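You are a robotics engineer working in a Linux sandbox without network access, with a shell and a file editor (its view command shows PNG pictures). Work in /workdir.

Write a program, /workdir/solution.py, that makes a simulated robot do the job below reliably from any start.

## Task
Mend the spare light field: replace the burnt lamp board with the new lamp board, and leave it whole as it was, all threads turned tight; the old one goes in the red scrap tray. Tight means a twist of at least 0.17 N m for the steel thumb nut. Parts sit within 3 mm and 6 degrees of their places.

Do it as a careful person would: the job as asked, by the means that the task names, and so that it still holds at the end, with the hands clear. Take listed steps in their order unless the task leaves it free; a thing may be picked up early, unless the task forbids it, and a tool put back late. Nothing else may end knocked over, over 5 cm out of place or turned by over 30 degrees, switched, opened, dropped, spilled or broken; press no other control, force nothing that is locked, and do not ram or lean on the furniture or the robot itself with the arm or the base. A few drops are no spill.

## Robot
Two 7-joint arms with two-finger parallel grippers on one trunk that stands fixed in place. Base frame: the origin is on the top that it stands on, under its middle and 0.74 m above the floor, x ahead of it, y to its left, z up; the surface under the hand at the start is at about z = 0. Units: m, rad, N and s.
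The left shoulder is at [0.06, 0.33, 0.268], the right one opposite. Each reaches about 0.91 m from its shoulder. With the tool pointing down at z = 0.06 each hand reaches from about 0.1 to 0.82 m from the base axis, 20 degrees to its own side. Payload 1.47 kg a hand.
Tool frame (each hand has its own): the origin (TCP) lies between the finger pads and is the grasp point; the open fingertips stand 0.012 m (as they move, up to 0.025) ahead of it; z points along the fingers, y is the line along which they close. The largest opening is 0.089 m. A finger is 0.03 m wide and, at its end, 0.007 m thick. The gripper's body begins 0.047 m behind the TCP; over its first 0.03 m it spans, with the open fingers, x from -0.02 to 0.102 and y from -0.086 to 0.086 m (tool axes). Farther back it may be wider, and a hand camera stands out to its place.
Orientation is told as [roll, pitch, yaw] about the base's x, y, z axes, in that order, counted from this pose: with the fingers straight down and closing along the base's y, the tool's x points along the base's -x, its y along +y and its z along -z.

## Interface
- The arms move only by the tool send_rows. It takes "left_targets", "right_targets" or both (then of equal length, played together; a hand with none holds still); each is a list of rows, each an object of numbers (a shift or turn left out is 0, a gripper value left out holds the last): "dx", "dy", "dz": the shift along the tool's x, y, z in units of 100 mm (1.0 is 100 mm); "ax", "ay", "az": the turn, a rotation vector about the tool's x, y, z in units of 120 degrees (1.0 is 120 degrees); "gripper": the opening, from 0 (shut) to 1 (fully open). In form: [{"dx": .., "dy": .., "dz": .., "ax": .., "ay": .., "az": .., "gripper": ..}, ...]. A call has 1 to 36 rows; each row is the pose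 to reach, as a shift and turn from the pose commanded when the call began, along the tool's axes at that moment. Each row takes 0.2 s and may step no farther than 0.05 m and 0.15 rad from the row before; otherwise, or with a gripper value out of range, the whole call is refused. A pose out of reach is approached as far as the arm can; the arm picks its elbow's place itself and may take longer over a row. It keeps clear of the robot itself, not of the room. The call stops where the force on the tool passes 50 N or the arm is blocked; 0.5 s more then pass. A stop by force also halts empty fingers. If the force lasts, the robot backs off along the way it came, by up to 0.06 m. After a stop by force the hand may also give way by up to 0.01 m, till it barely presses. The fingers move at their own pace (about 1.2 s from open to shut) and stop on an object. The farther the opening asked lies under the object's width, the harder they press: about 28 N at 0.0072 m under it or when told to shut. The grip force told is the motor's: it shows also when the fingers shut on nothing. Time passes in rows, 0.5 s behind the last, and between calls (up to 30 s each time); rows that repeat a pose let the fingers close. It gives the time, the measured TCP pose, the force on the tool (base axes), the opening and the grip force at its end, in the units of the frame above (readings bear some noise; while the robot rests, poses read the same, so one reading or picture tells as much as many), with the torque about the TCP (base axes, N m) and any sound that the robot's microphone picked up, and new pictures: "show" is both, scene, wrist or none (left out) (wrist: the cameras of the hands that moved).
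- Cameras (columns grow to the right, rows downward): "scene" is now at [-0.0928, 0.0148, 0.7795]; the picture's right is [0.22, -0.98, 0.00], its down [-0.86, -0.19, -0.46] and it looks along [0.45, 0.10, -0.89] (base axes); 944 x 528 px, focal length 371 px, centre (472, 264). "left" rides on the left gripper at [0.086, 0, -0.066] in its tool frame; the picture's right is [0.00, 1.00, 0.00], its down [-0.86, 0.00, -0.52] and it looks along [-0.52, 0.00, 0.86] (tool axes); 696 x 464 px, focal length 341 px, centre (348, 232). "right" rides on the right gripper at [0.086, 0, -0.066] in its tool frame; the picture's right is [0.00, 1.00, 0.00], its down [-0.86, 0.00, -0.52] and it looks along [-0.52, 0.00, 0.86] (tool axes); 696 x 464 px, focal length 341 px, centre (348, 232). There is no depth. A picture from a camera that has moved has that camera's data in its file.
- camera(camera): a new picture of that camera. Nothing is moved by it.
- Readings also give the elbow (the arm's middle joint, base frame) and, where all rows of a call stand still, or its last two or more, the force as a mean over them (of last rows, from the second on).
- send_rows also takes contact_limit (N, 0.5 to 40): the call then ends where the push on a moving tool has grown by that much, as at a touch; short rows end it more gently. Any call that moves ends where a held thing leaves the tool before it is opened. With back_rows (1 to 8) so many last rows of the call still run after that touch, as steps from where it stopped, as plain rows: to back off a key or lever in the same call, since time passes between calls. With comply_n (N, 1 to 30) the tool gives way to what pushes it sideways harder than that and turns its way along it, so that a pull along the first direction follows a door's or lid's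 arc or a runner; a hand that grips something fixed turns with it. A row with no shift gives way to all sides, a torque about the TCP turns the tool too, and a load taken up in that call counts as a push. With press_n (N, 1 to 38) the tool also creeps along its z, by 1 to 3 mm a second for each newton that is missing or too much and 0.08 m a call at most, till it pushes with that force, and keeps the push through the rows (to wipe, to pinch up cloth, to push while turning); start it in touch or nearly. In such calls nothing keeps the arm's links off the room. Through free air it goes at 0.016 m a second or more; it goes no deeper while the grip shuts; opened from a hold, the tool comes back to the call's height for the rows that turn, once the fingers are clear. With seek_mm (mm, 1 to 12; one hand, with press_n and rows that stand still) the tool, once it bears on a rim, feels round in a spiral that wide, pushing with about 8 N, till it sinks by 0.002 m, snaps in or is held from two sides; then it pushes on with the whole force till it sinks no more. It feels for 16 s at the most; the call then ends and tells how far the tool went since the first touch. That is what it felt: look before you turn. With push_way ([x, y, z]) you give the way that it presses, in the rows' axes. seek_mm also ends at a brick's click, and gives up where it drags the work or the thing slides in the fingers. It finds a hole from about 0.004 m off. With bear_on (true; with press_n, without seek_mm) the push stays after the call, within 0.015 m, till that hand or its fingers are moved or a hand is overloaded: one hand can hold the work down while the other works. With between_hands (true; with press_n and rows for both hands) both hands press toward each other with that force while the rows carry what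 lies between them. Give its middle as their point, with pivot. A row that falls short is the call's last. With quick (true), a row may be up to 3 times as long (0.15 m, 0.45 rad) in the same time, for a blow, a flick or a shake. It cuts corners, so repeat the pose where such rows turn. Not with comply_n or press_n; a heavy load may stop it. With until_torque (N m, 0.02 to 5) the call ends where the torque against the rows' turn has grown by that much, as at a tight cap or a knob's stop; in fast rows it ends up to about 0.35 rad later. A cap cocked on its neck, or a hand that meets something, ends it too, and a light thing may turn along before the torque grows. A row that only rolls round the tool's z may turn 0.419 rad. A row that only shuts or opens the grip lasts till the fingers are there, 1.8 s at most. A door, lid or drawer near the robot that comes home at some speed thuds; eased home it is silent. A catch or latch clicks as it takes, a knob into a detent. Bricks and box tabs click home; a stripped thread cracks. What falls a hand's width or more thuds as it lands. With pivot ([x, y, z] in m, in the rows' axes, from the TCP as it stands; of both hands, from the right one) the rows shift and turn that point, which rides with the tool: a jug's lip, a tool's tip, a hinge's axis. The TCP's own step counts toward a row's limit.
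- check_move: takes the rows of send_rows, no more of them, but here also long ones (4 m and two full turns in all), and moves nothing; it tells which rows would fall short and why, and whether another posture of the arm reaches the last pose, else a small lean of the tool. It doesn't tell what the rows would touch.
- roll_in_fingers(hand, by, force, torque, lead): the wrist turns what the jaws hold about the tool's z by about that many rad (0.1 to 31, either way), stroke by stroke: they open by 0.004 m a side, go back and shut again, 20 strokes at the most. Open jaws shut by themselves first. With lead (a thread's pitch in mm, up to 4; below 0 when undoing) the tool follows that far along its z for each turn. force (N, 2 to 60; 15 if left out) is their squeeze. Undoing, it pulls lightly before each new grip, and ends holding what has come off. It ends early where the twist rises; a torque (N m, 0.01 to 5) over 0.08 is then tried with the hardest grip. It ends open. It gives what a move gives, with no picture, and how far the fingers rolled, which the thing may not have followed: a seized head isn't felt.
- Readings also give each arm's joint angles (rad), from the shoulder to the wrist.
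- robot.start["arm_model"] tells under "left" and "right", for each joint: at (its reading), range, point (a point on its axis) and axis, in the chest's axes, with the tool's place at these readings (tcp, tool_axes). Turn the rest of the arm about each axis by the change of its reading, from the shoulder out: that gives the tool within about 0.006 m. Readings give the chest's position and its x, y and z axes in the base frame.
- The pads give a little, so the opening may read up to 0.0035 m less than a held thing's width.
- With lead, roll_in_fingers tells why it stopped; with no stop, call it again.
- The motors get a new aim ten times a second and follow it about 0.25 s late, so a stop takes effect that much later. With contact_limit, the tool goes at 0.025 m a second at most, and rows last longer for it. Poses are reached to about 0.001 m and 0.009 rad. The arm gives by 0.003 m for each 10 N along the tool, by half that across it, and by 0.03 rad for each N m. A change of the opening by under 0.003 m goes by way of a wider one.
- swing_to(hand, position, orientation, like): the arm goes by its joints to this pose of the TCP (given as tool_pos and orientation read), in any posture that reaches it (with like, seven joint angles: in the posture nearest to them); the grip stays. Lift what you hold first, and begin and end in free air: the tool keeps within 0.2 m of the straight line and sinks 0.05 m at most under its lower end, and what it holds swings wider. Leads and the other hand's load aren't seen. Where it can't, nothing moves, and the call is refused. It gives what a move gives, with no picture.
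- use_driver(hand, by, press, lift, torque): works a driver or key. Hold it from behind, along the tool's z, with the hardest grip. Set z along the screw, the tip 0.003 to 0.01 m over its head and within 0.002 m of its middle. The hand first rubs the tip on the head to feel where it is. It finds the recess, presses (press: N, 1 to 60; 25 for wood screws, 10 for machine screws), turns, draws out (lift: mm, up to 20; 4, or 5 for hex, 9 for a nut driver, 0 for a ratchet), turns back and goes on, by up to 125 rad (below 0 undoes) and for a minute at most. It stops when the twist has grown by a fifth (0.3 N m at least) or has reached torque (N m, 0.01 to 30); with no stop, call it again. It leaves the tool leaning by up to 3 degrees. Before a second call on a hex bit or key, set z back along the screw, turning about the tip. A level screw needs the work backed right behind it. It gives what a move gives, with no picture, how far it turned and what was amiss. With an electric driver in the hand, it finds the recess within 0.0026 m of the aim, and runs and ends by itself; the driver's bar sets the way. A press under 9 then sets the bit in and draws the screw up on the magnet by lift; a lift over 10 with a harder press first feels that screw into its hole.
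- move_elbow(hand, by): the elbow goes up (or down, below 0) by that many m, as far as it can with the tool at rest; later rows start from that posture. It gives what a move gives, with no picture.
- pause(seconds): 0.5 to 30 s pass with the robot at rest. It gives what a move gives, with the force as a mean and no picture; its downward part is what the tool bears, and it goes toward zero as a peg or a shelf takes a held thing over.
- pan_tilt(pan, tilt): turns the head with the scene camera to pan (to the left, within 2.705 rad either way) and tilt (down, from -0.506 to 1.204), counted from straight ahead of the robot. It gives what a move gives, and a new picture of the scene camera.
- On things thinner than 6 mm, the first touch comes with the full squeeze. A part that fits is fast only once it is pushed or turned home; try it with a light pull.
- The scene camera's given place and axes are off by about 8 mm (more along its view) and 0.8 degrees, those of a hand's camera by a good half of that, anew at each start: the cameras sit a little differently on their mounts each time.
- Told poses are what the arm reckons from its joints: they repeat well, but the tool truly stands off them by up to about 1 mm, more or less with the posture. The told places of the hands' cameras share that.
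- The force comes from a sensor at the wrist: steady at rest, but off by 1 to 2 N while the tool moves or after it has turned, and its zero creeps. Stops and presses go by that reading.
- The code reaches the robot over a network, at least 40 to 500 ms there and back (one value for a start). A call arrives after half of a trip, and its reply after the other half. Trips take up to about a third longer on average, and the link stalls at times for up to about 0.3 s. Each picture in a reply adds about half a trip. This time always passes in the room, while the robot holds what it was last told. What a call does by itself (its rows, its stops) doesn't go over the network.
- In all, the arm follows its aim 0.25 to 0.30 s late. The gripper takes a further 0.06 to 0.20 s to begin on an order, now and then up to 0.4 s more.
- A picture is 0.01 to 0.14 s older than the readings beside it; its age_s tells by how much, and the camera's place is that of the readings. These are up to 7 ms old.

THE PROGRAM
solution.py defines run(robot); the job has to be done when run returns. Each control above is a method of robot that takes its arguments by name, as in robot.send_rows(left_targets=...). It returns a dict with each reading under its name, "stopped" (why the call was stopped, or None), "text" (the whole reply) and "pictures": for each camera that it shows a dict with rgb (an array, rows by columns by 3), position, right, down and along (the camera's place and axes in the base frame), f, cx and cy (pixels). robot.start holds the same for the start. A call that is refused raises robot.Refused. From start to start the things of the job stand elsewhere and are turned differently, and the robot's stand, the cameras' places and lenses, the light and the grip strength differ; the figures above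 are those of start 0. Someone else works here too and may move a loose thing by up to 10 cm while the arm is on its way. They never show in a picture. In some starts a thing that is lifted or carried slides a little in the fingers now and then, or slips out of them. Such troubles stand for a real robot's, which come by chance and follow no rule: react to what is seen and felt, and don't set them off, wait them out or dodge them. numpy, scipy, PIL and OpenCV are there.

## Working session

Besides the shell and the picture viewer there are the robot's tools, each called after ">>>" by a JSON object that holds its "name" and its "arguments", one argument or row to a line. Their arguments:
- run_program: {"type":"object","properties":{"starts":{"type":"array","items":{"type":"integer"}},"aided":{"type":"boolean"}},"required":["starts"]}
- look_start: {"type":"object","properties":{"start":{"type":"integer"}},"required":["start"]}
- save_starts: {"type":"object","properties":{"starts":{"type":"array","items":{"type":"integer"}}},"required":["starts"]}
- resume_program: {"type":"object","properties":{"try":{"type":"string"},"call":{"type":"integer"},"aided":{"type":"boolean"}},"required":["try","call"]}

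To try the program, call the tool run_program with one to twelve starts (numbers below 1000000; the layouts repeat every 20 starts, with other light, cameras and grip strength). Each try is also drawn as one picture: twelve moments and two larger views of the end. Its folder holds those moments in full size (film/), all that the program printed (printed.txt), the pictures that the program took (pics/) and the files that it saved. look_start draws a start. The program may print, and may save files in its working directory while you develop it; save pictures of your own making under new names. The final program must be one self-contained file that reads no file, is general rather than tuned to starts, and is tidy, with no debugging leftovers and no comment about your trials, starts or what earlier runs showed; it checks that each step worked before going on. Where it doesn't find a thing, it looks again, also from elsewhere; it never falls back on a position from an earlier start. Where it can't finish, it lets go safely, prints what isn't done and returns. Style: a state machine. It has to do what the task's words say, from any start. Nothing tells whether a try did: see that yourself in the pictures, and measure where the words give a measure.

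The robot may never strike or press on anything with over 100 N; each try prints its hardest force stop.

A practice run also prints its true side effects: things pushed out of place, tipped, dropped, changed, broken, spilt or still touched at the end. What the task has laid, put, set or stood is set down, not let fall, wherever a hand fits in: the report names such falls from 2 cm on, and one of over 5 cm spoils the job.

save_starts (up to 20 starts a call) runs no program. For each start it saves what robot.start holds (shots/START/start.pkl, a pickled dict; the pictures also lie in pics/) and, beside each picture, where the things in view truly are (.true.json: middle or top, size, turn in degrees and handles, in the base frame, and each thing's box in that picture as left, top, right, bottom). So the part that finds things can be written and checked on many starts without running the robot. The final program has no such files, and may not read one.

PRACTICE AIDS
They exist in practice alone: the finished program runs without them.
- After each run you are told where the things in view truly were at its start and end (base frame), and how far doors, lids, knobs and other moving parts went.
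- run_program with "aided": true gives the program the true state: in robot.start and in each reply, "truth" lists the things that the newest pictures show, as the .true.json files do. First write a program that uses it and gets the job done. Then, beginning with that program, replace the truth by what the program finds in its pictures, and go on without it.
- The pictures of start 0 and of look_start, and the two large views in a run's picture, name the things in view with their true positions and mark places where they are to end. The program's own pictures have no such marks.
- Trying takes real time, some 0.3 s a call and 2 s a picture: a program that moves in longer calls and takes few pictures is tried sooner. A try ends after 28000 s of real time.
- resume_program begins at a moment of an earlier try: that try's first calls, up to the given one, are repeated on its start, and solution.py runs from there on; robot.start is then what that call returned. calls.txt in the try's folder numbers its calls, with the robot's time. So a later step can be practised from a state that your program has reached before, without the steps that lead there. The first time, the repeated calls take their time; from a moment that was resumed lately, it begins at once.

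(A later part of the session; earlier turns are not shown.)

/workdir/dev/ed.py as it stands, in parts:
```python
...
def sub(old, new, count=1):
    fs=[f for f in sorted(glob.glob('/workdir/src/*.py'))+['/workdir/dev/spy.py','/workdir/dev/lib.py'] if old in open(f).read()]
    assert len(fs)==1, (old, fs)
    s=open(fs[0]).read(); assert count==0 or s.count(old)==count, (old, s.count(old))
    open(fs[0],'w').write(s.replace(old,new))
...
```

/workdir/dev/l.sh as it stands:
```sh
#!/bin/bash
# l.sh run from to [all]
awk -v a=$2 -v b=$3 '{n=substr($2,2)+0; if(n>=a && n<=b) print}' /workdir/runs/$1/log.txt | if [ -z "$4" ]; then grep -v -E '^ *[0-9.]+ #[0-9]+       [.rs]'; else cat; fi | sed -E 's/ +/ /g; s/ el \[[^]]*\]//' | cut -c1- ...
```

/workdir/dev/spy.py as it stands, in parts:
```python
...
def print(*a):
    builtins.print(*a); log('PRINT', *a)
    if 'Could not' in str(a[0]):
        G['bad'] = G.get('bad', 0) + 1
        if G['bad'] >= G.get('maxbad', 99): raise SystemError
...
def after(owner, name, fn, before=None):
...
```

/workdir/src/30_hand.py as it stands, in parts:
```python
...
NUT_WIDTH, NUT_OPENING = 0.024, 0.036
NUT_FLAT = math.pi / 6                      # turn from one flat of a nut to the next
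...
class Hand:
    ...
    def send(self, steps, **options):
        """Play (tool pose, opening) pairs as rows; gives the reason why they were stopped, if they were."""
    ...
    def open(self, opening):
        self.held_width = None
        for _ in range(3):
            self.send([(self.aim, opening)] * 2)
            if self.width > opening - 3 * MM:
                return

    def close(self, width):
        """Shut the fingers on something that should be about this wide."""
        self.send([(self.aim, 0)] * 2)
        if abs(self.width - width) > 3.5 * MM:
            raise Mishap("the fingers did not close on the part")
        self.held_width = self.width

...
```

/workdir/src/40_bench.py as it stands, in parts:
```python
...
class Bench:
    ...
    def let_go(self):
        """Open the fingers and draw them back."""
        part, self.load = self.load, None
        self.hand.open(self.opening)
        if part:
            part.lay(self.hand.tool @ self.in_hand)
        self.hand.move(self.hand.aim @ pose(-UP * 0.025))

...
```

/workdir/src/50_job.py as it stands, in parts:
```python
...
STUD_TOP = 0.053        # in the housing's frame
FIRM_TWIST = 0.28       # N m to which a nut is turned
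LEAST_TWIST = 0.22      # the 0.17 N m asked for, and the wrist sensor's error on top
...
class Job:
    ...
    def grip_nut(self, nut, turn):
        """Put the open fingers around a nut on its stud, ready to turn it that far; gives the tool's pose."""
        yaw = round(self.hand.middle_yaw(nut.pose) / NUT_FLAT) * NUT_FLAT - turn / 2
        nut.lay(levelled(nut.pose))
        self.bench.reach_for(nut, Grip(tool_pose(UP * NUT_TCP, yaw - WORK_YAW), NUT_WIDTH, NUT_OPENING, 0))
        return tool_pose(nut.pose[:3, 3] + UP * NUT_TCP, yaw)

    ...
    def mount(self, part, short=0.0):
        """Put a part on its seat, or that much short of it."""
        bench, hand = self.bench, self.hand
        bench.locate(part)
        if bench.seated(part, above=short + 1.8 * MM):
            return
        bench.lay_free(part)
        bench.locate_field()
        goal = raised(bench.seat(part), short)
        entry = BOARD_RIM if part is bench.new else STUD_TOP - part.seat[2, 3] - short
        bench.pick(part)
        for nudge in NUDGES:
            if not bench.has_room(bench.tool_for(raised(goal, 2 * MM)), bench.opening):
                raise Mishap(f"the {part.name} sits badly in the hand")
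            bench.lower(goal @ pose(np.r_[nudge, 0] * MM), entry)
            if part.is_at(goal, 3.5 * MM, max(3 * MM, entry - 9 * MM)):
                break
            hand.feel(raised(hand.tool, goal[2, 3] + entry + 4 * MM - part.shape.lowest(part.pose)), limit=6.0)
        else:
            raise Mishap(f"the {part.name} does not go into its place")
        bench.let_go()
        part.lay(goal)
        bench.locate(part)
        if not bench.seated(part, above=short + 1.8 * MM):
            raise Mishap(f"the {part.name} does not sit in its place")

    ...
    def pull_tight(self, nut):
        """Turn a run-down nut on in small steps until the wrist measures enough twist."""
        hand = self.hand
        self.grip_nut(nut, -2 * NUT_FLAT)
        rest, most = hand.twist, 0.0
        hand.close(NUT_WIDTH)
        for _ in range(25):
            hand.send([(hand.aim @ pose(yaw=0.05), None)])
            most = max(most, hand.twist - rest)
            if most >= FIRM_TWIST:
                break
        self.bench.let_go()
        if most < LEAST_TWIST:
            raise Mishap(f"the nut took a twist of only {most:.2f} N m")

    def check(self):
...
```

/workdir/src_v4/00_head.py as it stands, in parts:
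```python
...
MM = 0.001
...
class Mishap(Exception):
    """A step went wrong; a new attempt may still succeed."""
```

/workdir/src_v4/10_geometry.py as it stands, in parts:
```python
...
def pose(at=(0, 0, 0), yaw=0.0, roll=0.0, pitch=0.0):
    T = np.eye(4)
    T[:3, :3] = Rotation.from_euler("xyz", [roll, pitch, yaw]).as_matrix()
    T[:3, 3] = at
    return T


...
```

```bash
cd /workdir && grep -h " TW " runs/024_start*/log.txt | cut -c1-420; echo; grep -n -A75 "STATE pull_tight" runs/024_start129/log.txt | grep -E "      \. " | sed -E 's/ +/ /g; s/ q \[.*//' | awk 'NR<8 || NR>48' | head -60
```

```text
1062.2 #535 TW 9/2@-102 14/5@-105 13/2@-107 15/3@-110 15/6@-112 22/6@-115 23/3@-117 26/11@-119 32/5@-122 35/18@-124 39/12@-127 41/18@-129 37/27@-132 40/27@-133 40/21@-134 38/20@-134 35/9@-135 29/12@-135 25/11@-136 25/5@-136 24/14@-136
1290.0 #650 TW 17/7@-49 15/9@-52 24/10@-55 22/11@-57 32/19@-60 28/14@-63 36/16@-64 34/23@-65 27/13@-65 32/15@-66 28/13@-66 25/12@-67 14/13@-67 19/0@-67 11/-1@-67 12/4@-67 8/-6@-67
 932.8 #474 TW 30/17@-137 35/19@-138 31/10@-138 30/15@-139 25/13@-139 26/10@-140 22/13@-140 19/5@-140 13/0@-140 14/-2@-140 10/-7@-140 4/-14@-140 -2/-9@-140
1177.0 #597 TW 15/5@-176 25/18@-178 31/12@180 19/12@179 25/10@179 21/12@178 19/19@178 13/13@178 14/6@178 7/6@178 4/-2@178 -4/-2@178 -6/-4@178 25/15@178 37/20@176
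 838.8 #472 TW 8/-2@-111 4/-2@-111 -1/-4@-111 -3/-3@-111 17/7@-112 16/4@-115 22/8@-117 28/0@-119 26/9@-122 36/15@-124 36/21@-127 36/23@-129 50/20@-131 39/12@-132 31/22@-133 36/28@-133 32/27@-134 23/6@-134 26/21@-134 23/7@-134 18/17@-134 16/-6@-134
1015.6 #579 TW 2/0@163 -4/-4@163 19/5@164 32/12@162 35/9@160 35/25@158 33/9@155 40/14@153 38/17@151 38/28@150 37/22@150 34/21@150 28/5@149 21/16@149 25/18@149 18/17@149
 799.5 #457 TW 37/15@177 32/16@175 31/14@174 28/16@173 27/21@173 23/23@173 21/19@172 23/3@172 18/16@172 16/8@172 12/-2@172 8/6@172 2/-10@172
 974.6 #566 TW 6/-11@160 -3/-7@160 -4/-18@161 19/9@161 30/14@159 28/28@157 33/15@155 50/14@152 52/18@150 46/14@149 33/8@148 36/10@148 35/15@148 26/0@147 21/13@147 23/14@147 21/22@147
 873.9 #479 TW 16/7@-119 13/5@-119 11/-2@-119 4/-3@-119 4/-10@-119 -6/-13@-119 9/4@-119 30/10@-120 29/15@-122 37/12@-124 36/22@-127 44/28@-129 51/16@-131 36/27@-132 34/15@-132 35/24@-133 35/16@-133 29/14@-134 26/19@-134 27/17@-134
1113.3 #615 TW 16/12@-118 11/11@-118 8/-2@-118 7/-1@-118 1/-1@-118 -4/-5@-118 22/10@-118 31/21@-120 29/10@-122 43/20@-124 41/16@-127 41/18@-129 48/27@-131 38/29@-131 38/29@-132 31/19@-132 33/26@-133 34/20@-133 22/10@-133 25/12@-133
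 859.4 #485 TW 31/11@176 25/22@175 37/13@175 27/12@174 22/17@174 28/7@174 23/18@173 20/14@173 19/-3@173 14/5@173 7/8@173 5/-2@173 2/-14@173
1083.8 #623 TW 5/3@-132 7/2@-135 7/3@-138 10/4@-140 8/4@-143 10/7@-144 8/-5@-144 5/-3@-145 2/-11@-144 -5/-6@-144 14/0@-145 18/12@-148 19/10@-150 25/0@-152 23/3@-155 23/9@-157 32/12@-160 31/11@-162 31/15@-164 36/16@-167 41/11@-169 37/18@-170 35/10@-170 37/24@-171 27/20@-171 30/10@-171 25/19@-171 23/12@-172 19/7@-172
1168.5 #556 TW 26/10@-144 30/8@-147 34/14@-149 36/13@-151 50/9@-154 50/13@-156 41/10@-157 39/24@-157 38/23@-158 31/24@-158 30/19@-158 24/-1@-158 24/-5@-158 15/4@-158
1427.4 #681 TW 12/-5@-114 4/-1@-114 4/-12@-114 -3/-5@-114 8/3@-114 19/4@-115 19/6@-117 19/7@-120 32/11@-122 35/11@-124 35/5@-127 37/10@-129 40/24@-131 43/17@-133 38/17@-134 34/12@-134 31/18@-135 28/13@-135 27/10@-135 22/18@-136 22/3@-136
1136.2 #536 TW 20/10@-133 33/11@-136 26/14@-136 26/21@-137 25/7@-138 19/8@-138 12/11@-138 9/-3@-138 13/-3@-138 8/-6@-138 6/-4@-138 1/1@-138 -4/-17@-138 22/4@-138
1394.9 #665 TW 15/5@-121 14/5@-122 15/5@-122 3/-3@-122 10/-12@-122 3/2@-122 -2/-4@-122 11/4@-122 21/14@-123 23/8@-125 21/11@-128 34/-2@-130 30/25@-132 35/1@-135 48/17@-137 42/28@-139 42/18@-140 34/23@-141 31/10@-141 32/10@-141 11/9@-142 23/4@-142 19/7@-142 19/12@-142

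611- 891.9 #442 . send 9 p [238.5 -22. 104.7] o [-0.004, -0.003, 2.613] F [0.1, -0.1, -0.3] Tz 0.0 w 0.0359
612- 892.9 #443 . send 1 {'show': 'wrist'} p [238.4 -22.4 105.1] o [-0.004, -0.003, 2.611] F [0.2, -0.2, -0.3] Tz 0.0 w 0.0359
613- 894.0 #444 . send 1 p [238.5 -22.8 99.1] o [-0.004, -0.003, 2.611] F [0.1, -0.1, -0.2] Tz 0.0 w 0.0359
614- 895.0 #445 . send 1 p [238. -21.8 96.5] o [0.004, 0.002, 2.62] F [0.1, 0.0, -0.2] Tz 0.0 w 0.0359
615- 896.0 #446 . send 1 p [238.6 -22.3 93.6] o [-0.003, -0.002, 2.619] F [-0.2, 0.0, 0.0] Tz 0.0 w 0.0359
616- 898.1 #447 . send 6 {'contact_limit': 4.0} p [238.5 -22.8 78.1] o [-0.002, -0.002, 2.619] F [0.1, -0.1, 0.0] Tz 0.0 w 0.0359
618- 899.9 #448 . send 2 p [238.5 -22.6 78. ] o [-0.002, -0.002, 2.621] F [-0.1, -0.1, 0.0] Tz 0.0 w 0.024
668- 958.4 #491 . send 1 p [348.1 172.2 56.4] o [-0.005, 0.002, 1.569] F [0.2, -0.1, -0.1] Tz 0.0 w 0.0359
669- 959.4 #492 . send 1 p [347.8 172.4 52.7] o [0.003, 0.002, 1.569] F [-0.1, 0.0, 0.1] Tz 0.0 w 0.0359
670- 961.4 #493 . send 6 {'contact_limit': 4.0} p [347.9 172.4 36.5] o [0.005, 0.002, 1.569] F [0.0, 0.0, -0.3] Tz 0.0 w 0.0359
672- 963.1 #494 . send 2 p [347.7 172.5 36.3] o [0.004, 0.002, 1.578] F [0.0, -0.1, 0.0] Tz 0.0 w 0.0232
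673- 966.7 #495 . send 14 {'contact_limit': 4.0} p [347.9 172.6 64.6] o [0.004, 0.002, 1.578] F [-0.2, 0.0, -0.5] Tz 0.0 w 0.0232
674- 967.7 #496 . send 1 {'show': 'wrist'} p [347.8 172.6 64.4] o [0.004, 0.002, 1.578] F [-0.1, 0.1, -0.4] Tz 0.0 w 0.0232
677- 969.3 #497 . send 2 p [347.5 172.8 104.5] o [0.004, 0.002, 1.578] F [0.2, -0.1, -0.5] Tz 0.0 w 0.0232
678- 971.1 #498 . send 5 p [238.8 114.1 104.6] o [0.0, 0.0, 1.569] F [0.2, 0.2, -0.3] Tz 0.0 w 0.0232
679- 972.1 #499 . send 1 {'show': 'wrist'} p [238.7 114. 104.5] o [0.0, 0.0, 1.569] F [0.1, 0.3, -0.2] Tz 0.0 w 0.0232
682- 973.4 #500 . send 1 p [238.9 113.6 97.8] o [0.002, 0.0, 1.569] F [0.0, 0.0, -0.2] Tz 0.0 w 0.0232
683- 974.4 #501 . send 1 p [238.8 113.8 95.7] o [0.0, 0.0, 1.569] F [0.1, 0.2, -0.5] Tz 0.0 w 0.0232
684- 975.4 #502 . send 1 p [238.8 113.9 92.4] o [0.0, 0.0, 1.578] F [0.0, -0.1, -0.3] Tz 0.01 w 0.0232
685- 977.6 #503 . send 6 {'contact_limit': 3.0} p [238.4 114.5 83.3] o [0.002, 0.002, 1.569] F [0.6, -0.4, -0.6] Tz -0.01 w 0.0232
755-1131.2 #561 . send 9 p [237.8 115. 105.6] o [-0.003, 0.003, 2.621] F [0.0, 0.1, 0.1] Tz 0.0 w 0.0359
756-1132.2 #562 . send 1 {'show': 'wrist'} p [237.8 115.1 105.7] o [-0.003, 0.003, 2.62] F [0.1, 0.0, 0.1] Tz 0.0 w 0.0359
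757-1133.4 #563 . send 1 p [238.1 114.7 99.6] o [-0.003, 0.002, 2.62] F [0.1, 0.0, 0.2] Tz 0.0 w 0.0359
758-1134.4 #564 . send 1 p [238.5 114.4 98.1] o [0.004, -0.004, 2.62] F [0.3, 0.1, 0.2] Tz 0.0 w 0.0359
759-1135.4 #565 . send 1 p [238.4 114.4 93.7] o [-0.004, 0.003, 2.62] F [0.0, 0.0, -0.1] Tz 0.01 w 0.0359
760-1137.4 #566 . send 6 {'contact_limit': 4.0} p [238.6 114.7 77.9] o [0.004, -0.004, 2.62] F [0.0, -0.6, 0.0] Tz 0.0 w 0.0359
762-1139.2 #567 . send 2 p [238.1 114.7 78.1] o [0.004, -0.004, 2.62] F [0.1, -0.4, 0.3] Tz 0.01 w 0.0248
763-1140.2 #568 . send 1 {'show': 'wrist'} p [238.1 114.7 78.1] o [0.004, -0.003, 2.571] F [0.0, -0.7, 0.3] Tz 0.15 w 0.0248
764-1141.7 #569 . send 3 p [238.1 114.7 78.1] o [0.003, -0.003, 2.567] F [0.3, -0.3, 0.1] Tz 0.05 w 0.0248
765-1142.7 #570 . send 1 {'show': 'wrist'} p [238.2 114.7 78.1] o [0.003, -0.004, 2.531] F [0.5, 0.2, 0.4] Tz 0.25 w 0.0248
766-1144.3 #571 . send 3 p [238.1 114.8 78.1] o [0.004, 0.0, 2.522] F [0.0, 0.3, 0.3] Tz 0.18 w 0.0248
767-1145.2 #572 . send 1 {'show': 'wrist'} p [238.1 114.8 78.1] o [0.003, 0.0, 2.478] F [-0.1, -0.3, 0.1] Tz 0.31 w 0.0248
768-1146.8 #573 . send 3 p [238.1 114.7 78. ] o [0.003, 0.0, 2.471] F [0.0, -0.2, -0.1] Tz 0.12 w 0.0248
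769-1147.8 #574 . send 1 {'show': 'wrist'} p [238.1 114.8 78. ] o [0.002, 0.0, 2.426] F [0.2, 0.2, 0.5] Tz 0.19 w 0.0248
770-1149.3 #575 . send 3 p [238.1 114.8 78. ] o [0.003, 0.0, 2.421] F [0.0, 0.2, 0.1] Tz 0.12 w 0.0248
771-1150.3 #576 . send 1 {'show': 'wrist'} p [238.3 114.7 78. ] o [0.003, 0.0, 2.379] F [0.4, -0.6, 0.0] Tz 0.25 w 0.0248
772-1151.8 #577 . send 3 p [238.2 114.7 78. ] o [0.002, 0.0, 2.374] F [0.4, -0.7, -0.2] Tz 0.1 w 0.0248
773-1152.8 #578 . send 1 {'show': 'wrist'} p [238.3 114.6 78. ] o [0.002, 0.0, 2.327] F [0.1, -0.6, 0.1] Tz 0.21 w 0.0248
774-1154.3 #579 . send 3 p [238.3 114.6 78. ] o [0.002, 0.0, 2.323] F [0.1, -0.2, 0.3] Tz 0.12 w 0.0248
775-1155.3 #580 . send 1 {'show': 'wrist'} p [238.2 114.7 78. ] o [0.002, 0.0, 2.278] F [0.3, 0.1, 0.3] Tz 0.19 w 0.0248
776-1156.8 #581 . send 3 p [238.2 114.7 78. ] o [0.0, 0.0, 2.272] F [0.5, 0.6, 0.0] Tz 0.19 w 0.0248
777-1157.8 #582 . send 1 {'show': 'wrist'} p [238.2 114.7 78. ] o [0.0, 0.0, 2.227] F [0.1, 0.1, 0.1] Tz 0.13 w 0.0248
778-1159.3 #583 . send 3 p [238.2 114.7 78. ] o [-0.002, 0.0, 2.22] F [0.4, 0.6, 0.5] Tz 0.13 w 0.0248
779-1160.3 #584 . send 1 {'show': 'wrist'} p [238.3 114.6 78. ] o [-0.002, 0.0, 2.174] F [0.6, 0.0, 0.1] Tz 0.14 w 0.0248
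780-1161.8 #585 . send 3 p [238.2 114.6 78. ] o [-0.002, 0.0, 2.173] F [0.5, 0.2, 0.4] Tz 0.06 w 0.0248
781-1162.9 #586 . send 1 {'show': 'wrist'} p [238.2 114.6 78. ] o [-0.001, 0.0, 2.121] F [0.1, -0.9, -0.1] Tz 0.07 w 0.0243
782-1164.4 #587 . send 3 p [238.2 114.6 78. ] o [-0.003, 0.0, 2.117] F [0.3, 0.0, 0.2] Tz 0.06 w 0.0243
783-1165.4 #588 . send 1 {'show': 'wrist'} p [238.2 114.6 78. ] o [-0.004, 0.0, 2.073] F [0.6, 0.0, -0.1] Tz 0.04 w 0.0243
784-1166.9 #589 . send 3 p [238.2 114.6 78. ] o [-0.003, -0.002, 2.07] F [0.3, -0.4, -0.3] Tz -0.02 w 0.0243
785-1167.9 #590 . send 1 {'show': 'wrist'} p [238.2 114.8 77.9] o [0.0, 0.005, 2.019] F [0.3, -0.3, -0.1] Tz -0.04 w 0.024
786-1169.4 #591 . send 3 p [238.2 114.7 77.9] o [0.0, 0.005, 2.019] F [0.0, 0.5, 0.1] Tz -0.02 w 0.024
787-1170.4 #592 . send 1 {'show': 'wrist'} p [238.3 114.7 77.9] o [-0.002, 0.005, 1.971] F [0.3, 0.0, 0.0] Tz -0.06 w 0.0235
788-1171.9 #593 . send 3 p [238.2 114.7 77.9] o [-0.002, 0.005, 1.971] F [0.2, -0.7, -0.2] Tz -0.04 w 0.0235
789-1172.9 #594 . send 1 {'show': 'wrist'} p [238.3 114.7 77.9] o [0.0, 0.004, 1.927] F [0.5, 0.0, -0.2] Tz 0.25 w 0.0232
790-1174.4 #595 . send 3 p [238.3 114.7 77.9] o [0.0, 0.006, 1.922] F [1.2, -0.1, 0.0] Tz 0.15 w 0.0232
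791-1175.4 #596 . send 1 {'show': 'wrist'} p [238.3 114.7 77.9] o [0.0, 0.005, 1.88] F [0.3, -0.2, -0.4] Tz 0.37 w 0.0232
792-1177.0 #597 . send 3 p [238.3 114.7 77.9] o [0.0, 0.005, 1.871] F [1.7, -1.1, -0.2] Tz 0.2 w 0.0232
794-1178.6 #598 . send 2 p [238.3 114.7 77.9] o [0.0, 0.005, 1.871] F [0.4, 0.0, -0.2] Tz 0.03 w 0.0365
795-1179.6 #599 . send 1 p [238. 115. 103.3] o [0.0, 0.007, 1.871] F [0.4, 0.0, -0.2] Tz 0.02 w 0.0365
797-1181.8 #600 . send 6 p [225.8 -96.9 117.4] o [0.002, 0.342, 1.576] F [0.7, 0.3, -0.6] Tz 0.02 w 0.0883
```

```bash
cd /workdir && dev/l.sh 024_start87 360 395 all | head -70
```

```text
 775.2 #360 . send 1 {'show': 'wrist'} p [236.2 49.4 170.5] o [-0.009, -0.122, 1.576] F [-0.1, 0.1, -0.5] Tz 0.0 w 0.0888 q [ 0.7 -0.3 0.3 2.5 0. 1. -0.6] 
 775.2 #360 r2 pane [238.1 44.6 49. ] y89.8 t0.0 ERR [ 0.1 -0.4 0. ] y-90.0 t0 q0.92
 775.2 #360 seen pane [238.1 44.6 49. ] y89.8 t0.0 ERR [ 0.1 -0.4 0. ] y-90.0 t0 q0.92
 775.2 #360 field housing [237.7 44.9 35.5] y89.9 t0.0 ERR [-0.3 -0.1 -0.5] y-90.0 t0
 778.7 #362 . send 5 p [294. 194.7 87.7] o [0.16, 0.0, 1.572] F [-0.2, 0.0, -0.4] Tz 0.0 w 0.0195 q [ 0.5 -0.3 -0.1 2.8 0.1 0.8 -1.1] 
 780.4 #363 . send 1 {'contact_limit': 8.0} p [294.1 194. 70.7] o [0.16, 0.0, 1.572] F [0.1, 0.1, 0.1] Tz 0.0 w 0.0195 q [ 0.6 -0.3 -0.1 2.8 0.1 0.7 -1.2] 
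 781.6 #364 . send 1 {'show': 'wrist'} p [294.3 194. 70.9] o [0.159, 0.0, 1.572] F [0.3, 0.0, 0.1] Tz 0.0 w 0.0195 q [ 0.6 -0.3 -0.1 2.8 0.1 0.7 -1.2] 
 783.1 #365 . send 1 p [292.3 193.7 64.1] o [0.16, -0.002, 1.572] F [0.5, -0.3, -0.1] Tz 0.0 w 0.0195 q [ 0.6 -0.2 -0.1 2.8 0.1 0.7 -1.2] 
 784.3 #366 . send 1 p [293.2 194.5 61.9] o [0.168, -0.003, 1.564] F [0.3, 0.1, -0.1] Tz 0.01 w 0.0195 q [ 0.6 -0.2 -0.1 2.8 0.1 0.7 -1.2] 
 785.5 #367 . send 1 p [293.1 194.8 58.6] o [0.171, 0.005, 1.564] F [0.4, 0.2, 0.1] Tz 0.0 w 0.0195 q [ 0.6 -0.2 -0.1 2.8 0.1 0.7 -1.2] 
 787.7 #368 . send 6 {'contact_limit': 4.0} p [290.3 194.2 42. ] o [0.171, 0.005, 1.564] F [0.2, 0.0, -0.1] Tz 0.02 w 0.0195 q [ 0.6 -0.2 -0.1 2.8 0.1 0.6 -1.2] 
 787.7 #368 reached field frame [239.2 228.5 18.9] y89.7 t0.0 ERR [ 0.2 -0.5 -0.1] y-90.0 t0 cost 0.00 [-34. -51.79 33.74]
 789.7 #369 . send 2 p [290.3 194.2 42.2] o [0.171, 0.005, 1.564] F [0.3, 0.0, 0.0] Tz -0.01 w 0.0076 q [ 0.6 -0.2 -0.1 2.8 0.1 0.6 -1.2] 
 793.7 #370 . send 15 {'contact_limit': 4.0} p [291. 193.6 70.9] o [0.169, 0.005, 1.564] F [-0.1, -0.2, -0.3] Tz -0.02 w 0.0076 q [ 0.6 -0.3 -0.1 2.8 0.1 0.8 -1.2] 
 794.9 #371 . send 1 {'show': 'wrist'} p [290.8 193.7 70.6] o [0.169, 0.005, 1.564] F [-0.1, -0.3, -0.2] Tz -0.02 w 0.0076 q [ 0.6 -0.3 -0.1 2.8 0.1 0.8 -1.2] 
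 794.9 #371 r1 field frame [238.7 228.7 46.7] y89.4 t0.1 ERR [-0.3 0.7 -0.3] y-90.0 t0 q0.80
 794.9 #371 in hand [-34.82 45.9 42. ] [0.16 9.72 0.24] field frame [238.7 228.7 46.7] y89.4 t0.1 ERR [-0.3 0.7 -0.3] y-90.0 t0
 797.0 #372 . send 2 p [290.6 193.8 110.8] o [0.169, 0.005, 1.564] F [-0.4, -0.3, -0.2] Tz -0.01 w 0.0076 q [ 0.5 -0.4 -0.1 2.8 0.1 0.9 -1.1] 
 799.8 #373 . send 8 p [289.7 9.8 110.6] o [0.174, 0.007, 1.571] F [-0.2, 0.0, -0.2] Tz 0.0 w 0.0076 q [ 0.7 0. 0.2 2.4 0.2 0.9 -0.8] 
 801.0 #374 . send 1 {'show': 'wrist'} p [289.9 10.2 110.7] o [0.174, 0.007, 1.573] F [-0.1, -0.2, -0.1] Tz -0.01 w 0.0076 q [ 0.7 0. 0.2 2.4 0.2 0.9 -0.8] 
 801.0 #374 r1 field frame [237.3 44.8 86.7] y90.0 t0.6 ERR [-0.7 0.8 -0.3] y-90.0 t0 q0.77
 801.0 #374 in hand [-34.87 45.99 42.37] [0.08 9.48 0.11] field frame [237.3 44.8 86.7] y90.0 t0.6 ERR [-0.7 0.8 -0.3] y-90.0 t0
 802.8 #375 . send 1 p [290. 9.7 105.1] o [0.162, 0.002, 1.571] F [-0.1, -0.2, 0.0] Tz 0.0 w 0.0076 q [ 0.7 0. 0.2 2.4 0.2 0.8 -0.8] 
 804.0 #376 . send 1 p [290.1 9.7 102.2] o [0.169, 0.0, 1.573] F [0.0, -0.5, 0.0] Tz -0.02 w 0.0076 q [ 0.7 0. 0.2 2.4 0.2 0.8 -0.8] 
 805.1 #377 . send 1 p [290. 10.8 98.9] o [0.169, 0.0, 1.573] F [0.1, -0.3, 0.0] Tz -0.01 w 0.0076 q [ 0.7 0. 0.2 2.4 0.2 0.8 -0.8] 
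 808.5 #378 . send 12 {'contact_limit': 3.0} p [290.9 10.2 77.8] o [0.164, 0.003, 1.572] F [0.1, 1.1, 1.8] Tz 0.02 w 0.0076 q [ 0.7 0.1 0.2 2.4 0.2 0.8 -0.8] 
 809.8 #379 . send 1 {'show': 'wrist'} p [290.8 10.1 77.8] o [0.164, 0.003, 1.572] F [0.5, 0.6, 1.6] Tz 0.01 w 0.0076 q [ 0.7 0.1 0.2 2.4 0.2 0.8 -0.8] 
 809.8 #379 r1 field frame [238.7 44.7 57.4] y90.2 t5.1 ERR [-0.3 0.7 -0.6] y-90.0 t4 q0.78
 809.8 #379 in hand [-34.74 47.29 38.53] [-0.08 4.34 -0.02] field frame [238.7 44.7 57.4] y90.2 t5.1 ERR [-0.3 0.7 -0.6] y-90.0 t4
 809.8 #379 lowered 8.1 goal [237.71 44.94 44. ] off [ 0.1 -0.25 3.41] tilt 5.1
 812.1 #380 . send 2 p [290.8 10. 76.7] o [0.164, 0.003, 1.572] F [-0.2, -0.1, -0.1] Tz 0.0 w 0.0195 q [ 0.7 0.1 0.2 2.4 0.2 0.8 -0.8] 
 813.3 #381 . send 1 p [294.9 10. 101.3] o [0.162, 0.005, 1.572] F [-0.2, 0.0, 0.1] Tz -0.01 w 0.0195 q [ 0.7 0. 0.2 2.4 0.2 0.8 -0.8] 
 815.2 #382 . send 4 p [237. 104.2 159.7] o [-0.005, 0.346, 1.569] F [-0.2, 0.1, -0.2] Tz 0.01 w 0.0888 q [ 0.7 -0.8 0. 3. 0.4 0.8 -1.1] 
 816.4 #383 . send 1 {'show': 'wrist'} p [237.5 103.8 159.9] o [-0.002, 0.34, 1.571] F [-0.1, -0.1, -0.1] Tz 0.0 w 0.0888 q [ 0.7 -0.8 0. 3. 0.4 0.8 -1.1] 
 818.5 #384 . send 4 p [237.5 50. 175.7] o [-0.005, -0.117, 1.571] F [-0.4, 0.1, -0.5] Tz -0.01 w 0.0888 q [ 0.6 -0.4 0.4 2.5 0.1 1.1 -0.6] 
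 819.6 #385 . send 1 {'show': 'wrist'} p [237.6 50.3 175.6] o [-0.005, -0.115, 1.571] F [-0.2, 0.0, -0.4] Tz 0.0 w 0.0888 q [ 0.6 -0.4 0.4 2.5 0.1 1.1 -0.6] 
 819.6 #385 r2 field frame [238. 44.1 58. ] y89.8 t0.1 ERR [-0. 0.1 -0. ] y-90.0 t0 q0.87
 819.6 #385 seen field frame [238. 44.1 58. ] y89.8 t0.0 ERR [-0. 0.1 -0. ] y-90.0 t0 q0.87
 819.6 #385 PRINT Could not put the frame back yet: the frame does not sit in its place
 819.6 #385 STATE recover 
 823.0 #386 . send 2 p [237.5 50.3 175.5] o [-0.005, -0.115, 1.571] F [-0.3, 0.0, -0.4] Tz -0.01 w 0.0204 q [ 0.6 -0.4 0.4 2.5 0.1 1.1 -0.6] 
 824.2 #387 . send 1 p [237.4 47.2 200.9] o [-0.007, -0.113, 1.571] F [-0.4, -0.1, -0.3] Tz -0.01 w 0.0204 q [ 0.6 -0.4 0.4 2.5 0.1 1.1 -0.6] 
 825.4 #388 . send 1 p [237.3 47.3 200.4] o [-0.005, -0.115, 1.571] F [-0.3, -0.1, -0.3] Tz 0.0 w 0.0204 q [ 0.6 -0.4 0.4 2.5 0.1 1.1 -0.6] 
 827.0 #389 . send 3 p [300.3 45.4 270.1] o [-0.004, 0.0, 1.567] F [-0.2, 0.0, -0.4] Tz 0.0 w 0.0204 q [ 0.6 -0.4 0.3 2.3 0.1 1.2 -0.8] 
 828.5 #390 . swin 0 {'hand': 'left'} p [300. 45.5 270.6] o [-0.004, -0.002, 1.567] F [-0.2, -0.1, -0.2] Tz 0.0 w 0.0204 q [ 0.9 -0.4 0. 2.3 0. 1.2 -0.7] 
 828.5 #390 STATE mount frame
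 830.5 #391 . send 4 p [236.4 102. 164.1] o [0.002, 0.344, 1.574] F [-0.6, 0.0, 0.0] Tz 0.02 w 0.0888 q [ 0.9 -0.8 -0.1 3. 0.2 0.7 -0.9] 
 831.7 #392 . send 1 {'show': 'wrist'} p [236.5 102. 164. ] o [0.002, 0.342, 1.574] F [-0.3, 0.0, -0.2] Tz 0.02 w 0.0888 q [ 0.9 -0.8 -0.1 3. 0.2 0.7 -0.9] 
 833.8 #393 . send 4 p [237. 49. 178.7] o [0.005, -0.119, 1.578] F [-0.2, 0.1, -0.4] Tz 0.0 w 0.0888 q [ 0.9 -0.3 0.2 2.5 0. 1.1 -0.5] 
 835.0 #394 . send 1 {'show': 'wrist'} p [236.9 49.1 178.7] o [0.005, -0.117, 1.576] F [-0.2, 0.0, -0.2] Tz 0.0 w 0.0888 q [ 0.9 -0.3 0.2 2.5 0. 1.1 -0.5] 
 835.0 #394 r2 field frame [237.8 44. 58.3] y89.8 t0.1 ERR [-0.2 0. 0.3] y-90.0 t0 q0.89
 835.0 #394 seen field frame [237.8 44. 58.3] y89.8 t0.0 ERR [-0.2 0. 0.3] y-90.0 t0 q0.89
```

```bash
cd /workdir && for a in "023_start116 320 336" "024_start89 355 371" "024_start120 336 353" "017_start29 498 514" "016_start21 340 358"; do echo "== $a"; dev/l.sh $a all | grep -E "contact_limit': [36]|in hand|lowered|seen|PRINT|field hous" | sed -E 's/ q \[.*\]//' ; done; echo; grep -h -B0 "lowered" runs/02[34]_*/log.txt | grep " 44\. *\]" | sed -E 's/ +/ /g'
```

```text
== 023_start116 320 336
 633.2 #322 in hand [-34.29 45.98 42.98] [-0.12 9.91 0.12] field frame [237.2 179.7 46. ] y90.1 t0.1 ERR [-0.8 0.7 -0. ] y-90.0 t0
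 638.0 #325 in hand [-34.33 45.95 42.97] [-0.05 9.99 0.15] field frame [238.2 -5.1 86.7] y90.1 t0.1 ERR [ 0.2 -0.1 -0.3] y-90.0 t0
 644.6 #329 . send 12 {'contact_limit': 3.0} p [291.6 -39.8 78.4] o [0.178, 0.002, 1.571] F [0.0, -0.1, 0.5] Tz 0.0 w 0.0071 STOP stopped in row 12 (left hand): the force on the tool ch
 645.5 #330 in hand [-34.32 47.35 39.64] [-0.09 5.43 0.12] field frame [238.8 -5.6 57.6] y90.1 t4.7 ERR [-0.2 0.4 -0.4] y-90.0 t4
 645.5 #330 lowered 7.9 goal [238.12 -5.25 44. ] off [-0.12 -0.31 3.65] tilt 4.7
 653.4 #336 seen field frame [237.8 -5.9 58.2] y90.0 t0.0 ERR [-0.2 0.1 0.2] y-90.0 t0 q0.89
 653.4 #336 PRINT Could not put the frame back yet: the frame does not sit in its place
== 024_start89 355 371
 784.9 #356 in hand [-33.99 45.87 42.35] [-0.09 9.64 0.18] field frame [238.7 232. 45.9] y89.7 t0.3 ERR [-0.3 -0. -0.1] y-90.0 t0
 790.7 #359 in hand [-34.03 45.84 42.4 ] [-0.02 9.73 0.27] field frame [237.1 46.9 85.7] y89.6 t0.2 ERR [-0.9 0.9 -0.3] y-90.0 t1
 798.4 #363 . send 12 {'contact_limit': 3.0} p [290.4 12. 77.9] o [0.171, 0.002, 1.564] F [0.2, 0.0, 0.2] Tz -0.03 w 0.0076 STOP stopped in row 12 (left hand): the force on the tool chan
 799.5 #364 in hand [-34.03 47.37 39.13] [-0.24 4.66 0.2 ] field frame [237.4 46.5 57.5] y89.8 t5.0 ERR [-0.6 0.5 -0.5] y-90.0 t4
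 799.5 #364 lowered 8.1 goal [237.47 46.28 44. ] off [-0.91 0.24 3.53] tilt 5.0
 809.1 #370 seen field frame [236. 46.3 57.9] y89.8 t4.0 ERR [-1. 0.3 -0.1] y-90.0 t4 q0.89
 809.1 #370 PRINT Could not put the frame back yet: the frame does not sit in its place
== 024_start120 336 353
 701.9 #338 in hand [-34.71 45.58 42.45] [ 0.16 10.21 0.12] field frame [378.4 45.3 46.2] y90.0 t0.0 ERR [-0.6 1.3 -0.8] y-90.0 t0
 706.8 #341 in hand [-34.78 45.54 42.53] [ 0.19 10.28 0.17] field frame [238.5 44.9 87.3] y90.1 t0.2 ERR [-0.5 0.9 -0.7] y-90.0 t0
 714.0 #345 . send 12 {'contact_limit': 3.0} p [291.3 10.6 77.8] o [0.177, 0.0, 1.576] F [0.1, 0.0, 0.6] Tz -0.01 w 0.0076 STOP stopped in row 12 (left hand): the force on the tool chang
 715.1 #346 in hand [-34.81 47.1 39.13] [0.09 5.3 0.12] field frame [238.7 45.1 57.5] y90.2 t4.8 ERR [-0.3 1.1 -0.5] y-90.0 t4
 715.1 #346 lowered 8.0 goal [237.83 45.41 44. ] off [ 0.03 -0.28 3.57] tilt 4.8
 724.1 #352 seen field frame [237.9 44.8 58. ] y90.1 t0.0 ERR [-0.1 0.8 0. ] y-90.0 t0 q0.90
 724.1 #352 PRINT Could not put the frame back yet: the frame does not sit in its place
== 017_start29 498 514
 837.7 #499 in hand [-33.86 -45.68 42.25] [-0.16 -9.71 0.15] field frame [379.6 46. 46.6] y90.3 t0.0 ERR [-0.4 0. -0.4] y-90.0 t0
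 841.6 #502 in hand [-33.93 -45.82 42.43] [-0.14 -9.72 0.16] field frame [237.9 45.9 86.6] y90.3 t0.1 ERR [-0.1 0.9 -0.4] y-90.0 t0
 847.7 #506 . send 12 {'contact_limit': 3.0} p [185.6 10.9 78.2] o [-0.171, 0.002, 1.567] F [-0.2, 0.1, 0.6] Tz 0.02 w 0.0076 STOP stopped in row 12 (left hand): the force on the tool 
 848.5 #507 in hand [-33.87 -46.97 38.84] [-0.21 -5.21 0.22] field frame [237.8 44.5 57.8] y90.0 t4.6 ERR [-0.2 0.5 -0.2] y-90.0 t4
 848.5 #507 lowered 8.0 goal [237.89 45.45 44. ] off [ 0.73 -0.94 3.85] tilt 4.6
 855.6 #513 seen field frame [238.5 44.5 57.9] y90.1 t0.0 ERR [-0.5 0.5 -0.1] y-90.0 t0 q0.91
 855.6 #513 PRINT Could not put the frame back yet: the frame does not sit in its place
== 016_start21 340 358
 669.7 #342 in hand [-34.01 45.79 42.36] [-0.05 9.76 -0.29] field frame [377.9 44.2 46.8] y89.9 t0.0 ERR [-0.1 0.2 -0.2] y-90.0 t0
 674.0 #345 in hand [-34.12 45.96 43.42] [0. 9.19 0.08] field frame [238.2 45.5 86. ] y89.9 t0.7 ERR [0.2 0.5 0. ] y-90.0 t0
 680.5 #349 . send 12 {'contact_limit': 3.0} p [291.4 10.6 79.7] o [0.162, 0.0, 1.574] F [-0.1, -0.1, 0.8] Tz -0.02 w 0.0072 STOP stopped in row 12 (left hand): the force on the tool cha
 681.4 #350 in hand [-34.1 47.3 39.98] [0.01 4.82 0.09] field frame [237.8 44.6 57.5] y90.1 t4.3 ERR [-0.2 0.6 -0.5] y-90.0 t4
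 681.4 #350 lowered 7.5 goal [238.18 45.11 44. ] off [-1.12 -0.52 3.57] tilt 4.3
 689.2 #356 seen field frame [238.6 44.5 54.4] y90.2 t0.0 ERR [ 0.6 -0.5 0.4] y-90.0 t0 q0.90

 698.7 #392 lowered 2.3 goal [288.08 94.89 44. ] off [0.07 0.16 0.81] tilt 1.5
 732.4 #334 lowered 0.1 goal [288.38 95.44 44. ] off [ 0.31 0.41 -0.29] tilt 0.3
 645.5 #330 lowered 7.9 goal [238.12 -5.25 44. ] off [-0.12 -0.31 3.65] tilt 4.7
 737.6 #390 lowered 2.5 goal [238.09 -5.06 44. ] off [-0.01 -0.35 0.98] tilt 1.7
 675.9 #332 lowered -0.2 goal [238.42 45.8 44. ] off [ 0.08 0.03 -0.44] tilt 0.2
 699.9 #334 lowered 2.7 goal [288.29 95.14 44. ] off [-0.04 0.01 1.01] tilt 1.9
 621.9 #351 lowered -0.3 goal [288.17 95.38 44. ] off [ 0.21 -0.66 -0.58] tilt 0.2
 631.1 #333 lowered 2.7 goal [287.43 96.05 44. ] off [-0.37 -0.76 1.22] tilt 1.5
 703.3 #331 lowered 0.2 goal [288.05 -54.36 44. ] off [-0.04 -0. -0.34] tilt 0.4
 715.1 #346 lowered 8.0 goal [237.83 45.41 44. ] off [ 0.03 -0.28 3.57] tilt 4.8
 818.2 #408 lowered 0.1 goal [237.77 45.35 44. ] off [ 0.55 -0.05 -0.29] tilt 0.3
 688.8 #349 lowered 1.2 goal [238.36 46.2 44. ] off [-0.36 -0.63 0.33] tilt 0.9
 635.0 #347 lowered -0.4 goal [238.03 -5.11 44. ] off [ 0.34 -0.33 -0.61] tilt 0.2
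 625.5 #350 lowered 2.4 goal [238.46 45.11 44. ] off [ 0.15 -0.09 0.98] tilt 1.5
 639.1 #345 lowered 0.2 goal [287.73 -4.83 44. ] off [ 0.31 -0. -0.19] tilt 0.4
 615.2 #344 lowered 2.8 goal [288.43 95.03 44. ] off [-0.14 0.54 1.1 ] tilt 1.8
 809.8 #379 lowered 8.1 goal [237.71 44.94 44. ] off [ 0.1 -0.25 3.41] tilt 5.1
 922.1 #440 lowered -0.3 goal [237.72 45.22 44. ] off [-0.12 -0.16 -0.38] tilt 0.1
 799.5 #364 lowered 8.1 goal [237.47 46.28 44. ] off [-0.91 0.24 3.53] tilt 5.0
 907.2 #425 lowered 0.4 goal [237.48 46.24 44. ] off [ 0.36 -0.35 -0.03] tilt 0.4
```

```bash
cd /workdir && echo pane; grep -h "lowered" runs/01[3467]_*/log.txt runs/02[34]_*/log.txt | grep " 41\. *\]" | sed -E 's/ +/ /g' | awk '{ $1=""; print}' | sort -k3 -n | tail -25; echo frame;  grep -h "lowered" runs/01[3467]_*/log.txt runs/02[34]_*/log.txt | grep " 44\. *\]" | sed -E 's/ +/ /g' | awk '{ $1=""; print}' | sort -k3 -n | tail -25; echo nut; grep -h "lowered" runs/01[3467]_*/log.txt runs/02[34]_*/log.txt | grep " 56\.5 *\]" | sed -E 's/ +/ /g' | awk '{ $1=""; print}' | sort -k3 -n | tail -8; echo board;  grep -h "lowered" runs/01[3467]_*/log.txt runs/02[34]_*/log.txt | grep " 17\. *\]" | sed -E 's/ +/ /g' | awk '{ $1=""; print}' | sort -k3 -n | tail -8; grep -h -c "pane does not sit" runs/0[12]*/log.txt | sort | uniq -c
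```

```text
pane
 #335 lowered 0.4 goal [287.68 95.2 41. ] off [ 0.29 0.61 -0.01] tilt 0.4
 #317 lowered 0.5 goal [225.48 -3.51 41. ] off [0.32 0.11 0.34] tilt 0.1
 #323 lowered 0.5 goal [287.97 94.13 41. ] off [ 0.29 -0.1 0.28] tilt 0.2
 #338 lowered 0.5 goal [237.72 45.12 41. ] off [ 0.56 -0.16 0.06] tilt 0.4
 #312 lowered 0.6 goal [287.7 -4.88 41. ] off [-0.13 -0.15 0.01] tilt 0.5
 #359 lowered 0.6 goal [288.3 95.09 41. ] off [-0.34 -0.31 0.59] tilt 0.2
 #374 lowered 0.6 goal [288.2 -55.3 41. ] off [0.45 0.3 0.32] tilt 0.3
 #291 lowered 0.7 goal [288.56 95.25 41. ] off [-0.42 -0.57 0.51] tilt 0.3
 #363 lowered 0.7 goal [224.02 48.58 41. ] off [-0.49 -0.38 0.3 ] tilt 0.4
 #310 lowered 0.8 goal [287.8 94.3 41. ] off [-0.05 0.33 0.49] tilt 0.3
 #297 lowered 0.9 goal [287.14 94.86 41. ] off [0.39 0.03 0.51] tilt 0.4
 #321 lowered 0.9 goal [238.41 44.52 41. ] off [ 0.07 -0.27 0.66] tilt 0.2
 #346 lowered 1.0 goal [237.59 44.98 41. ] off [0.19 0.3 0.29] tilt 0.6
 #302 lowered 1.1 goal [287.69 94.67 41. ] off [ 0.52 -0.39 0.41] tilt 0.6
 #314 lowered 1.1 goal [238.19 -5.38 41. ] off [-0.12 -0.2 0.33] tilt 0.7
 #300 lowered 1.2 goal [238.37 44.58 41. ] off [-0.01 0.05 1.07] tilt 0.4
 #304 lowered 1.3 goal [238.12 45.35 41. ] off [-0.56 0.14 0.51] tilt 0.6
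 #305 lowered 1.3 goal [288. 94.03 41. ] off [-0.34 -0.1 0.66] tilt 0.5
 #323 lowered 1.4 goal [237.52 45.31 41. ] off [0.44 0.22 0.64] tilt 0.7
 #325 lowered 1.5 goal [237.86 44.83 41. ] off [0.19 0.02 0.71] tilt 0.7
 #301 lowered 1.9 goal [288.17 95.07 41. ] off [-0.19 0.52 0.56] tilt 1.1
 #299 lowered 2.0 goal [238.52 45.64 41. ] off [-0.61 -0.39 0.53] tilt 1.2
 #316 lowered 2.0 goal [238.37 45.45 41. ] off [-0. 0.57 0.99] tilt 0.9
 #317 lowered 2.0 goal [238.19 45.1 41. ] off [-0.18 -0.3 0.74] tilt 1.1
 #379 lowered 5.2 goal [237.78 -4.51 41. ] off [-0.39 -0.38 1.5 ] tilt 3.2
frame
 #338 lowered 1.7 goal [287.14 94.92 44. ] off [ 0.11 -0.09 0.66] tilt 1.0
 #446 lowered 2.2 goal [225.92 -3.52 44. ] off [-0.23 0.17 0.54] tilt 1.8
 #392 lowered 2.3 goal [288.08 94.89 44. ] off [0.07 0.16 0.81] tilt 1.5
 #350 lowered 2.4 goal [238.46 45.11 44. ] off [ 0.15 -0.09 0.98] tilt 1.5
 #355 lowered 2.4 goal [288.09 -4.73 44. ] off [-0.49 0.07 0.9 ] tilt 1.5
 #390 lowered 2.5 goal [238.09 -5.06 44. ] off [-0.01 -0.35 0.98] tilt 1.7
 #329 lowered 2.7 goal [224.39 48.35 44. ] off [-0.02 -0.25 1.15] tilt 1.5
 #330 lowered 2.7 goal [238.13 45.1 44. ] off [ 0.49 -0.08 1.23] tilt 1.6
 #333 lowered 2.7 goal [287.43 96.05 44. ] off [-0.37 -0.76 1.22] tilt 1.5
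 #334 lowered 2.7 goal [288.29 95.14 44. ] off [-0.04 0.01 1.01] tilt 1.9
 #368 lowered 2.7 goal [287.6 95.69 44. ] off [ 0.11 -0.11 0.95] tilt 1.7
 #567 lowered 2.7 goal [238.19 45.42 44. ] off [-0.27 0.45 0.98] tilt 1.9
 #344 lowered 2.8 goal [288.43 95.03 44. ] off [-0.14 0.54 1.1 ] tilt 1.8
 #331 lowered 2.9 goal [238.08 -4.78 44. ] off [-0.12 0.4 1.05] tilt 1.9
 #358 lowered 2.9 goal [238.33 45.26 44. ] off [-0.33 0.04 1.24] tilt 1.8
 #325 lowered 3.0 goal [236.91 45.36 44. ] off [ 0.09 -0.72 1.14] tilt 1.9
 #329 lowered 3.2 goal [237.51 46.14 44. ] off [-0.54 -0.01 1.18] tilt 1.9
 #354 lowered 3.3 goal [238.33 44.86 44. ] off [0.15 0.35 1.56] tilt 1.7
 #326 lowered 7.3 goal [238.34 -4.42 44. ] off [-0.94 -0.23 3.27] tilt 4.5
 #350 lowered 7.5 goal [238.18 45.11 44. ] off [-1.12 -0.52 3.57] tilt 4.3
 #330 lowered 7.9 goal [238.12 -5.25 44. ] off [-0.12 -0.31 3.65] tilt 4.7
 #346 lowered 8.0 goal [237.83 45.41 44. ] off [ 0.03 -0.28 3.57] tilt 4.8
 #507 lowered 8.0 goal [237.89 45.45 44. ] off [ 0.73 -0.94 3.85] tilt 4.6
 #364 lowered 8.1 goal [237.47 46.28 44. ] off [-0.91 0.24 3.53] tilt 5.0
 #379 lowered 8.1 goal [237.71 44.94 44. ] off [ 0.1 -0.25 3.41] tilt 5.1
nut
 #392 lowered 0.8 goal [237.83 -22.94 56.5 ] off [0.07 0.01 0.66] tilt 0.8
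 #431 lowered 0.8 goal [237.83 113.42 56.5 ] off [ 0.17 -0.33 0.67] tilt 0.7
 #463 lowered 0.9 goal [237. -22.09 56.5 ] off [-0.28 -0.83 0.54] tilt 1.6
 #547 lowered 0.9 goal [287.91 12.71 56.5 ] off [-0.08 -0.21 0.7 ] tilt 0.9
 #463 lowered 1.8 goal [238.31 114.08 56.5 ] off [ 0.31 -0.58 1.63] tilt 0.7
 #366 lowered 3.9 goal [238.24 -22. 56.5 ] off [ 0.7 -0.4 3.72] tilt 1.0
 #523 lowered 5.3 goal [288.44 161.96 56.5 ] off [ 0.21 -0.08 5.08] tilt 0.9
 #513 lowered 5.6 goal [288.44 161.96 56.5 ] off [ 0.49 -0.52 5.33] tilt 1.1
board
 #268 lowered 1.7 goal [238.36 44.25 17. ] off [0.45 0.3 1.16] tilt 2.5
 #288 lowered 1.7 goal [238.36 45.15 17. ] off [-0.35 -0.33 1.56] tilt 0.7
 #278 lowered 1.9 goal [238.36 44.25 17. ] off [-0.1 0.11 1.43] tilt 2.2
 #278 lowered 2.3 goal [287.72 94.46 17. ] off [ 1.08 -2.31 2.2 ] tilt 0.6
 #267 lowered 2.7 goal [287.72 94.46 17. ] off [ 0.67 -2.23 2.56] tilt 0.8
 #269 lowered 4.0 goal [238.05 44.63 17. ] off [ 0.38 -0.28 3.83] tilt 0.6
 #280 lowered 4.6 goal [238.05 44.63 17. ] off [ 0.18 -0.26 4.47] tilt 0.9
 #278 lowered 4.9 goal [237.61 44.99 17. ] off [ 0.44 -0.34 4.68] tilt 0.9
     72 0
```

```bash
cd /workdir && cp -r src src_v5 && cat dev/ed.py && python - <<'E'
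exec(open('dev/ed.py').read())
sub('''        """Turn a run-down nut on in small steps until the wrist measures enough twist."""
        hand = self.hand
        self.grip_nut(nut, -2 * NUT_FLAT)
        rest, most = hand.twist, 0.0
        hand.close(NUT_WIDTH)
        for _ in range(25):
            hand.send([(hand.aim @ pose(yaw=0.05), None)])
            most = max(most, hand.twist - rest)
            if most >= FIRM_TWIST:
                break
        self.bench.let_go()
        if most < LEAST_TWIST:
            raise Mishap(f"the nut took a twist of only {most:.2f} N m")
''','''        """Turn a run-down nut on in small steps until the wrist has twice measured enough twist.

        The sensor's zero wanders as the wrist turns, so it is read with open fingers both before and after.
        """
        hand = self.hand
        self.grip_nut(nut, -3 * NUT_FLAT)
        zero, readings = hand.twist, [hand.twist]
        hand.close(NUT_WIDTH)
        for _ in range(32):
            hand.send([(hand.aim @ pose(yaw=0.05), None)])
            readings = sorted(readings + [hand.twist])
            if readings[-2] - zero >= FIRM_TWIST:
                break
        self.bench.let_go()
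        twist = readings[-2] - max(zero, hand.twist)
        if twist < LEAST_TWIST:
            raise Mishap(f"the nut took a twist of only {twist:.2f} N m")
        print(f"A thumb nut is tight at {twist:.2f} N m.")
''')
sub("FIRM_TWIST = 0.28 ","FIRM_TWIST = 0.30 ")
sub("max(3 * MM, entry - 9 * MM)","max(3 * MM, 0.3 * entry)")
E
ls runs/024_start87/s*.pkl; grep -n "STATE" runs/024_start87/log.txt; sed -n 350,356p runs/024_start87/calls.txt
```

```text
import glob
def sub(old, new, count=1):
    fs=[f for f in sorted(glob.glob('/workdir/src/*.py'))+['/workdir/dev/spy.py','/workdir/dev/lib.py'] if old in open(f).read()]
    assert len(fs)==1, (old, fs)
    s=open(fs[0]).read(); assert count==0 or s.count(old)==count, (old, s.count(old))
    open(fs[0],'w').write(s.replace(old,new))
def span(a, b, new):
    fs=[f for f in sorted(glob.glob('/workdir/src/*.py'))+['/workdir/dev/spy.py'] if a in open(f).read()]
    assert len(fs)==1, (a, fs)
    s=open(fs[0]).read(); assert s.count(a)==1, a
    i=s.index(a); j=s.index(b,i+1) if b else len(s)
    open(fs[0],'w').write(s[:i]+new+s[j:])
runs/024_start87/s0000.pkl
runs/024_start87/s0032.pkl
runs/024_start87/s0084.pkl
runs/024_start87/s0138.pkl
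runs/024_start87/s0177.pkl
runs/024_start87/s0220.pkl
runs/024_start87/s0250.pkl
runs/024_start87/s0294.pkl
runs/024_start87/s0311.pkl
runs/024_start87/s0352.pkl
runs/024_start87/s0390.pkl
runs/024_start87/s0446.pkl
runs/024_start87/s0558.pkl
runs/024_start87/s0683.pkl
1:   0.0 #0 STATE survey 
46:  84.8 #32 STATE undo thumb nut
115: 226.4 #84 STATE undo thumb nut
188: 373.1 #138 STATE take_off frame
245: 442.8 #177 STATE take_off pane
308: 521.7 #220 STATE scrap 
352: 578.1 #250 STATE mount new lamp board
416: 654.1 #294 STATE mount pane
434: 676.4 #306 STATE recover 
440: 685.6 #311 STATE mount pane
500: 760.2 #352 STATE mount frame
549: 819.6 #385 STATE recover 
555: 828.5 #390 STATE mount frame
634: 932.1 #446 STATE fasten thumb nut
635: 932.1 #446 STATE mount thumb nut
737:1112.8 #521 STATE pull_tight
777:1171.3 #558 STATE fasten thumb nut
778:1171.3 #558 STATE mount thumb nut
879:1350.2 #632 STATE pull_tight
933:1430.4 #683 STATE check 
350 756.8 s send_rows
351 759.0 s send_rows
352 760.2 s send_rows
353 763.3 s send_rows
354 764.5 s send_rows
355 766.6 s send_rows
356 767.9 s send_rows
```

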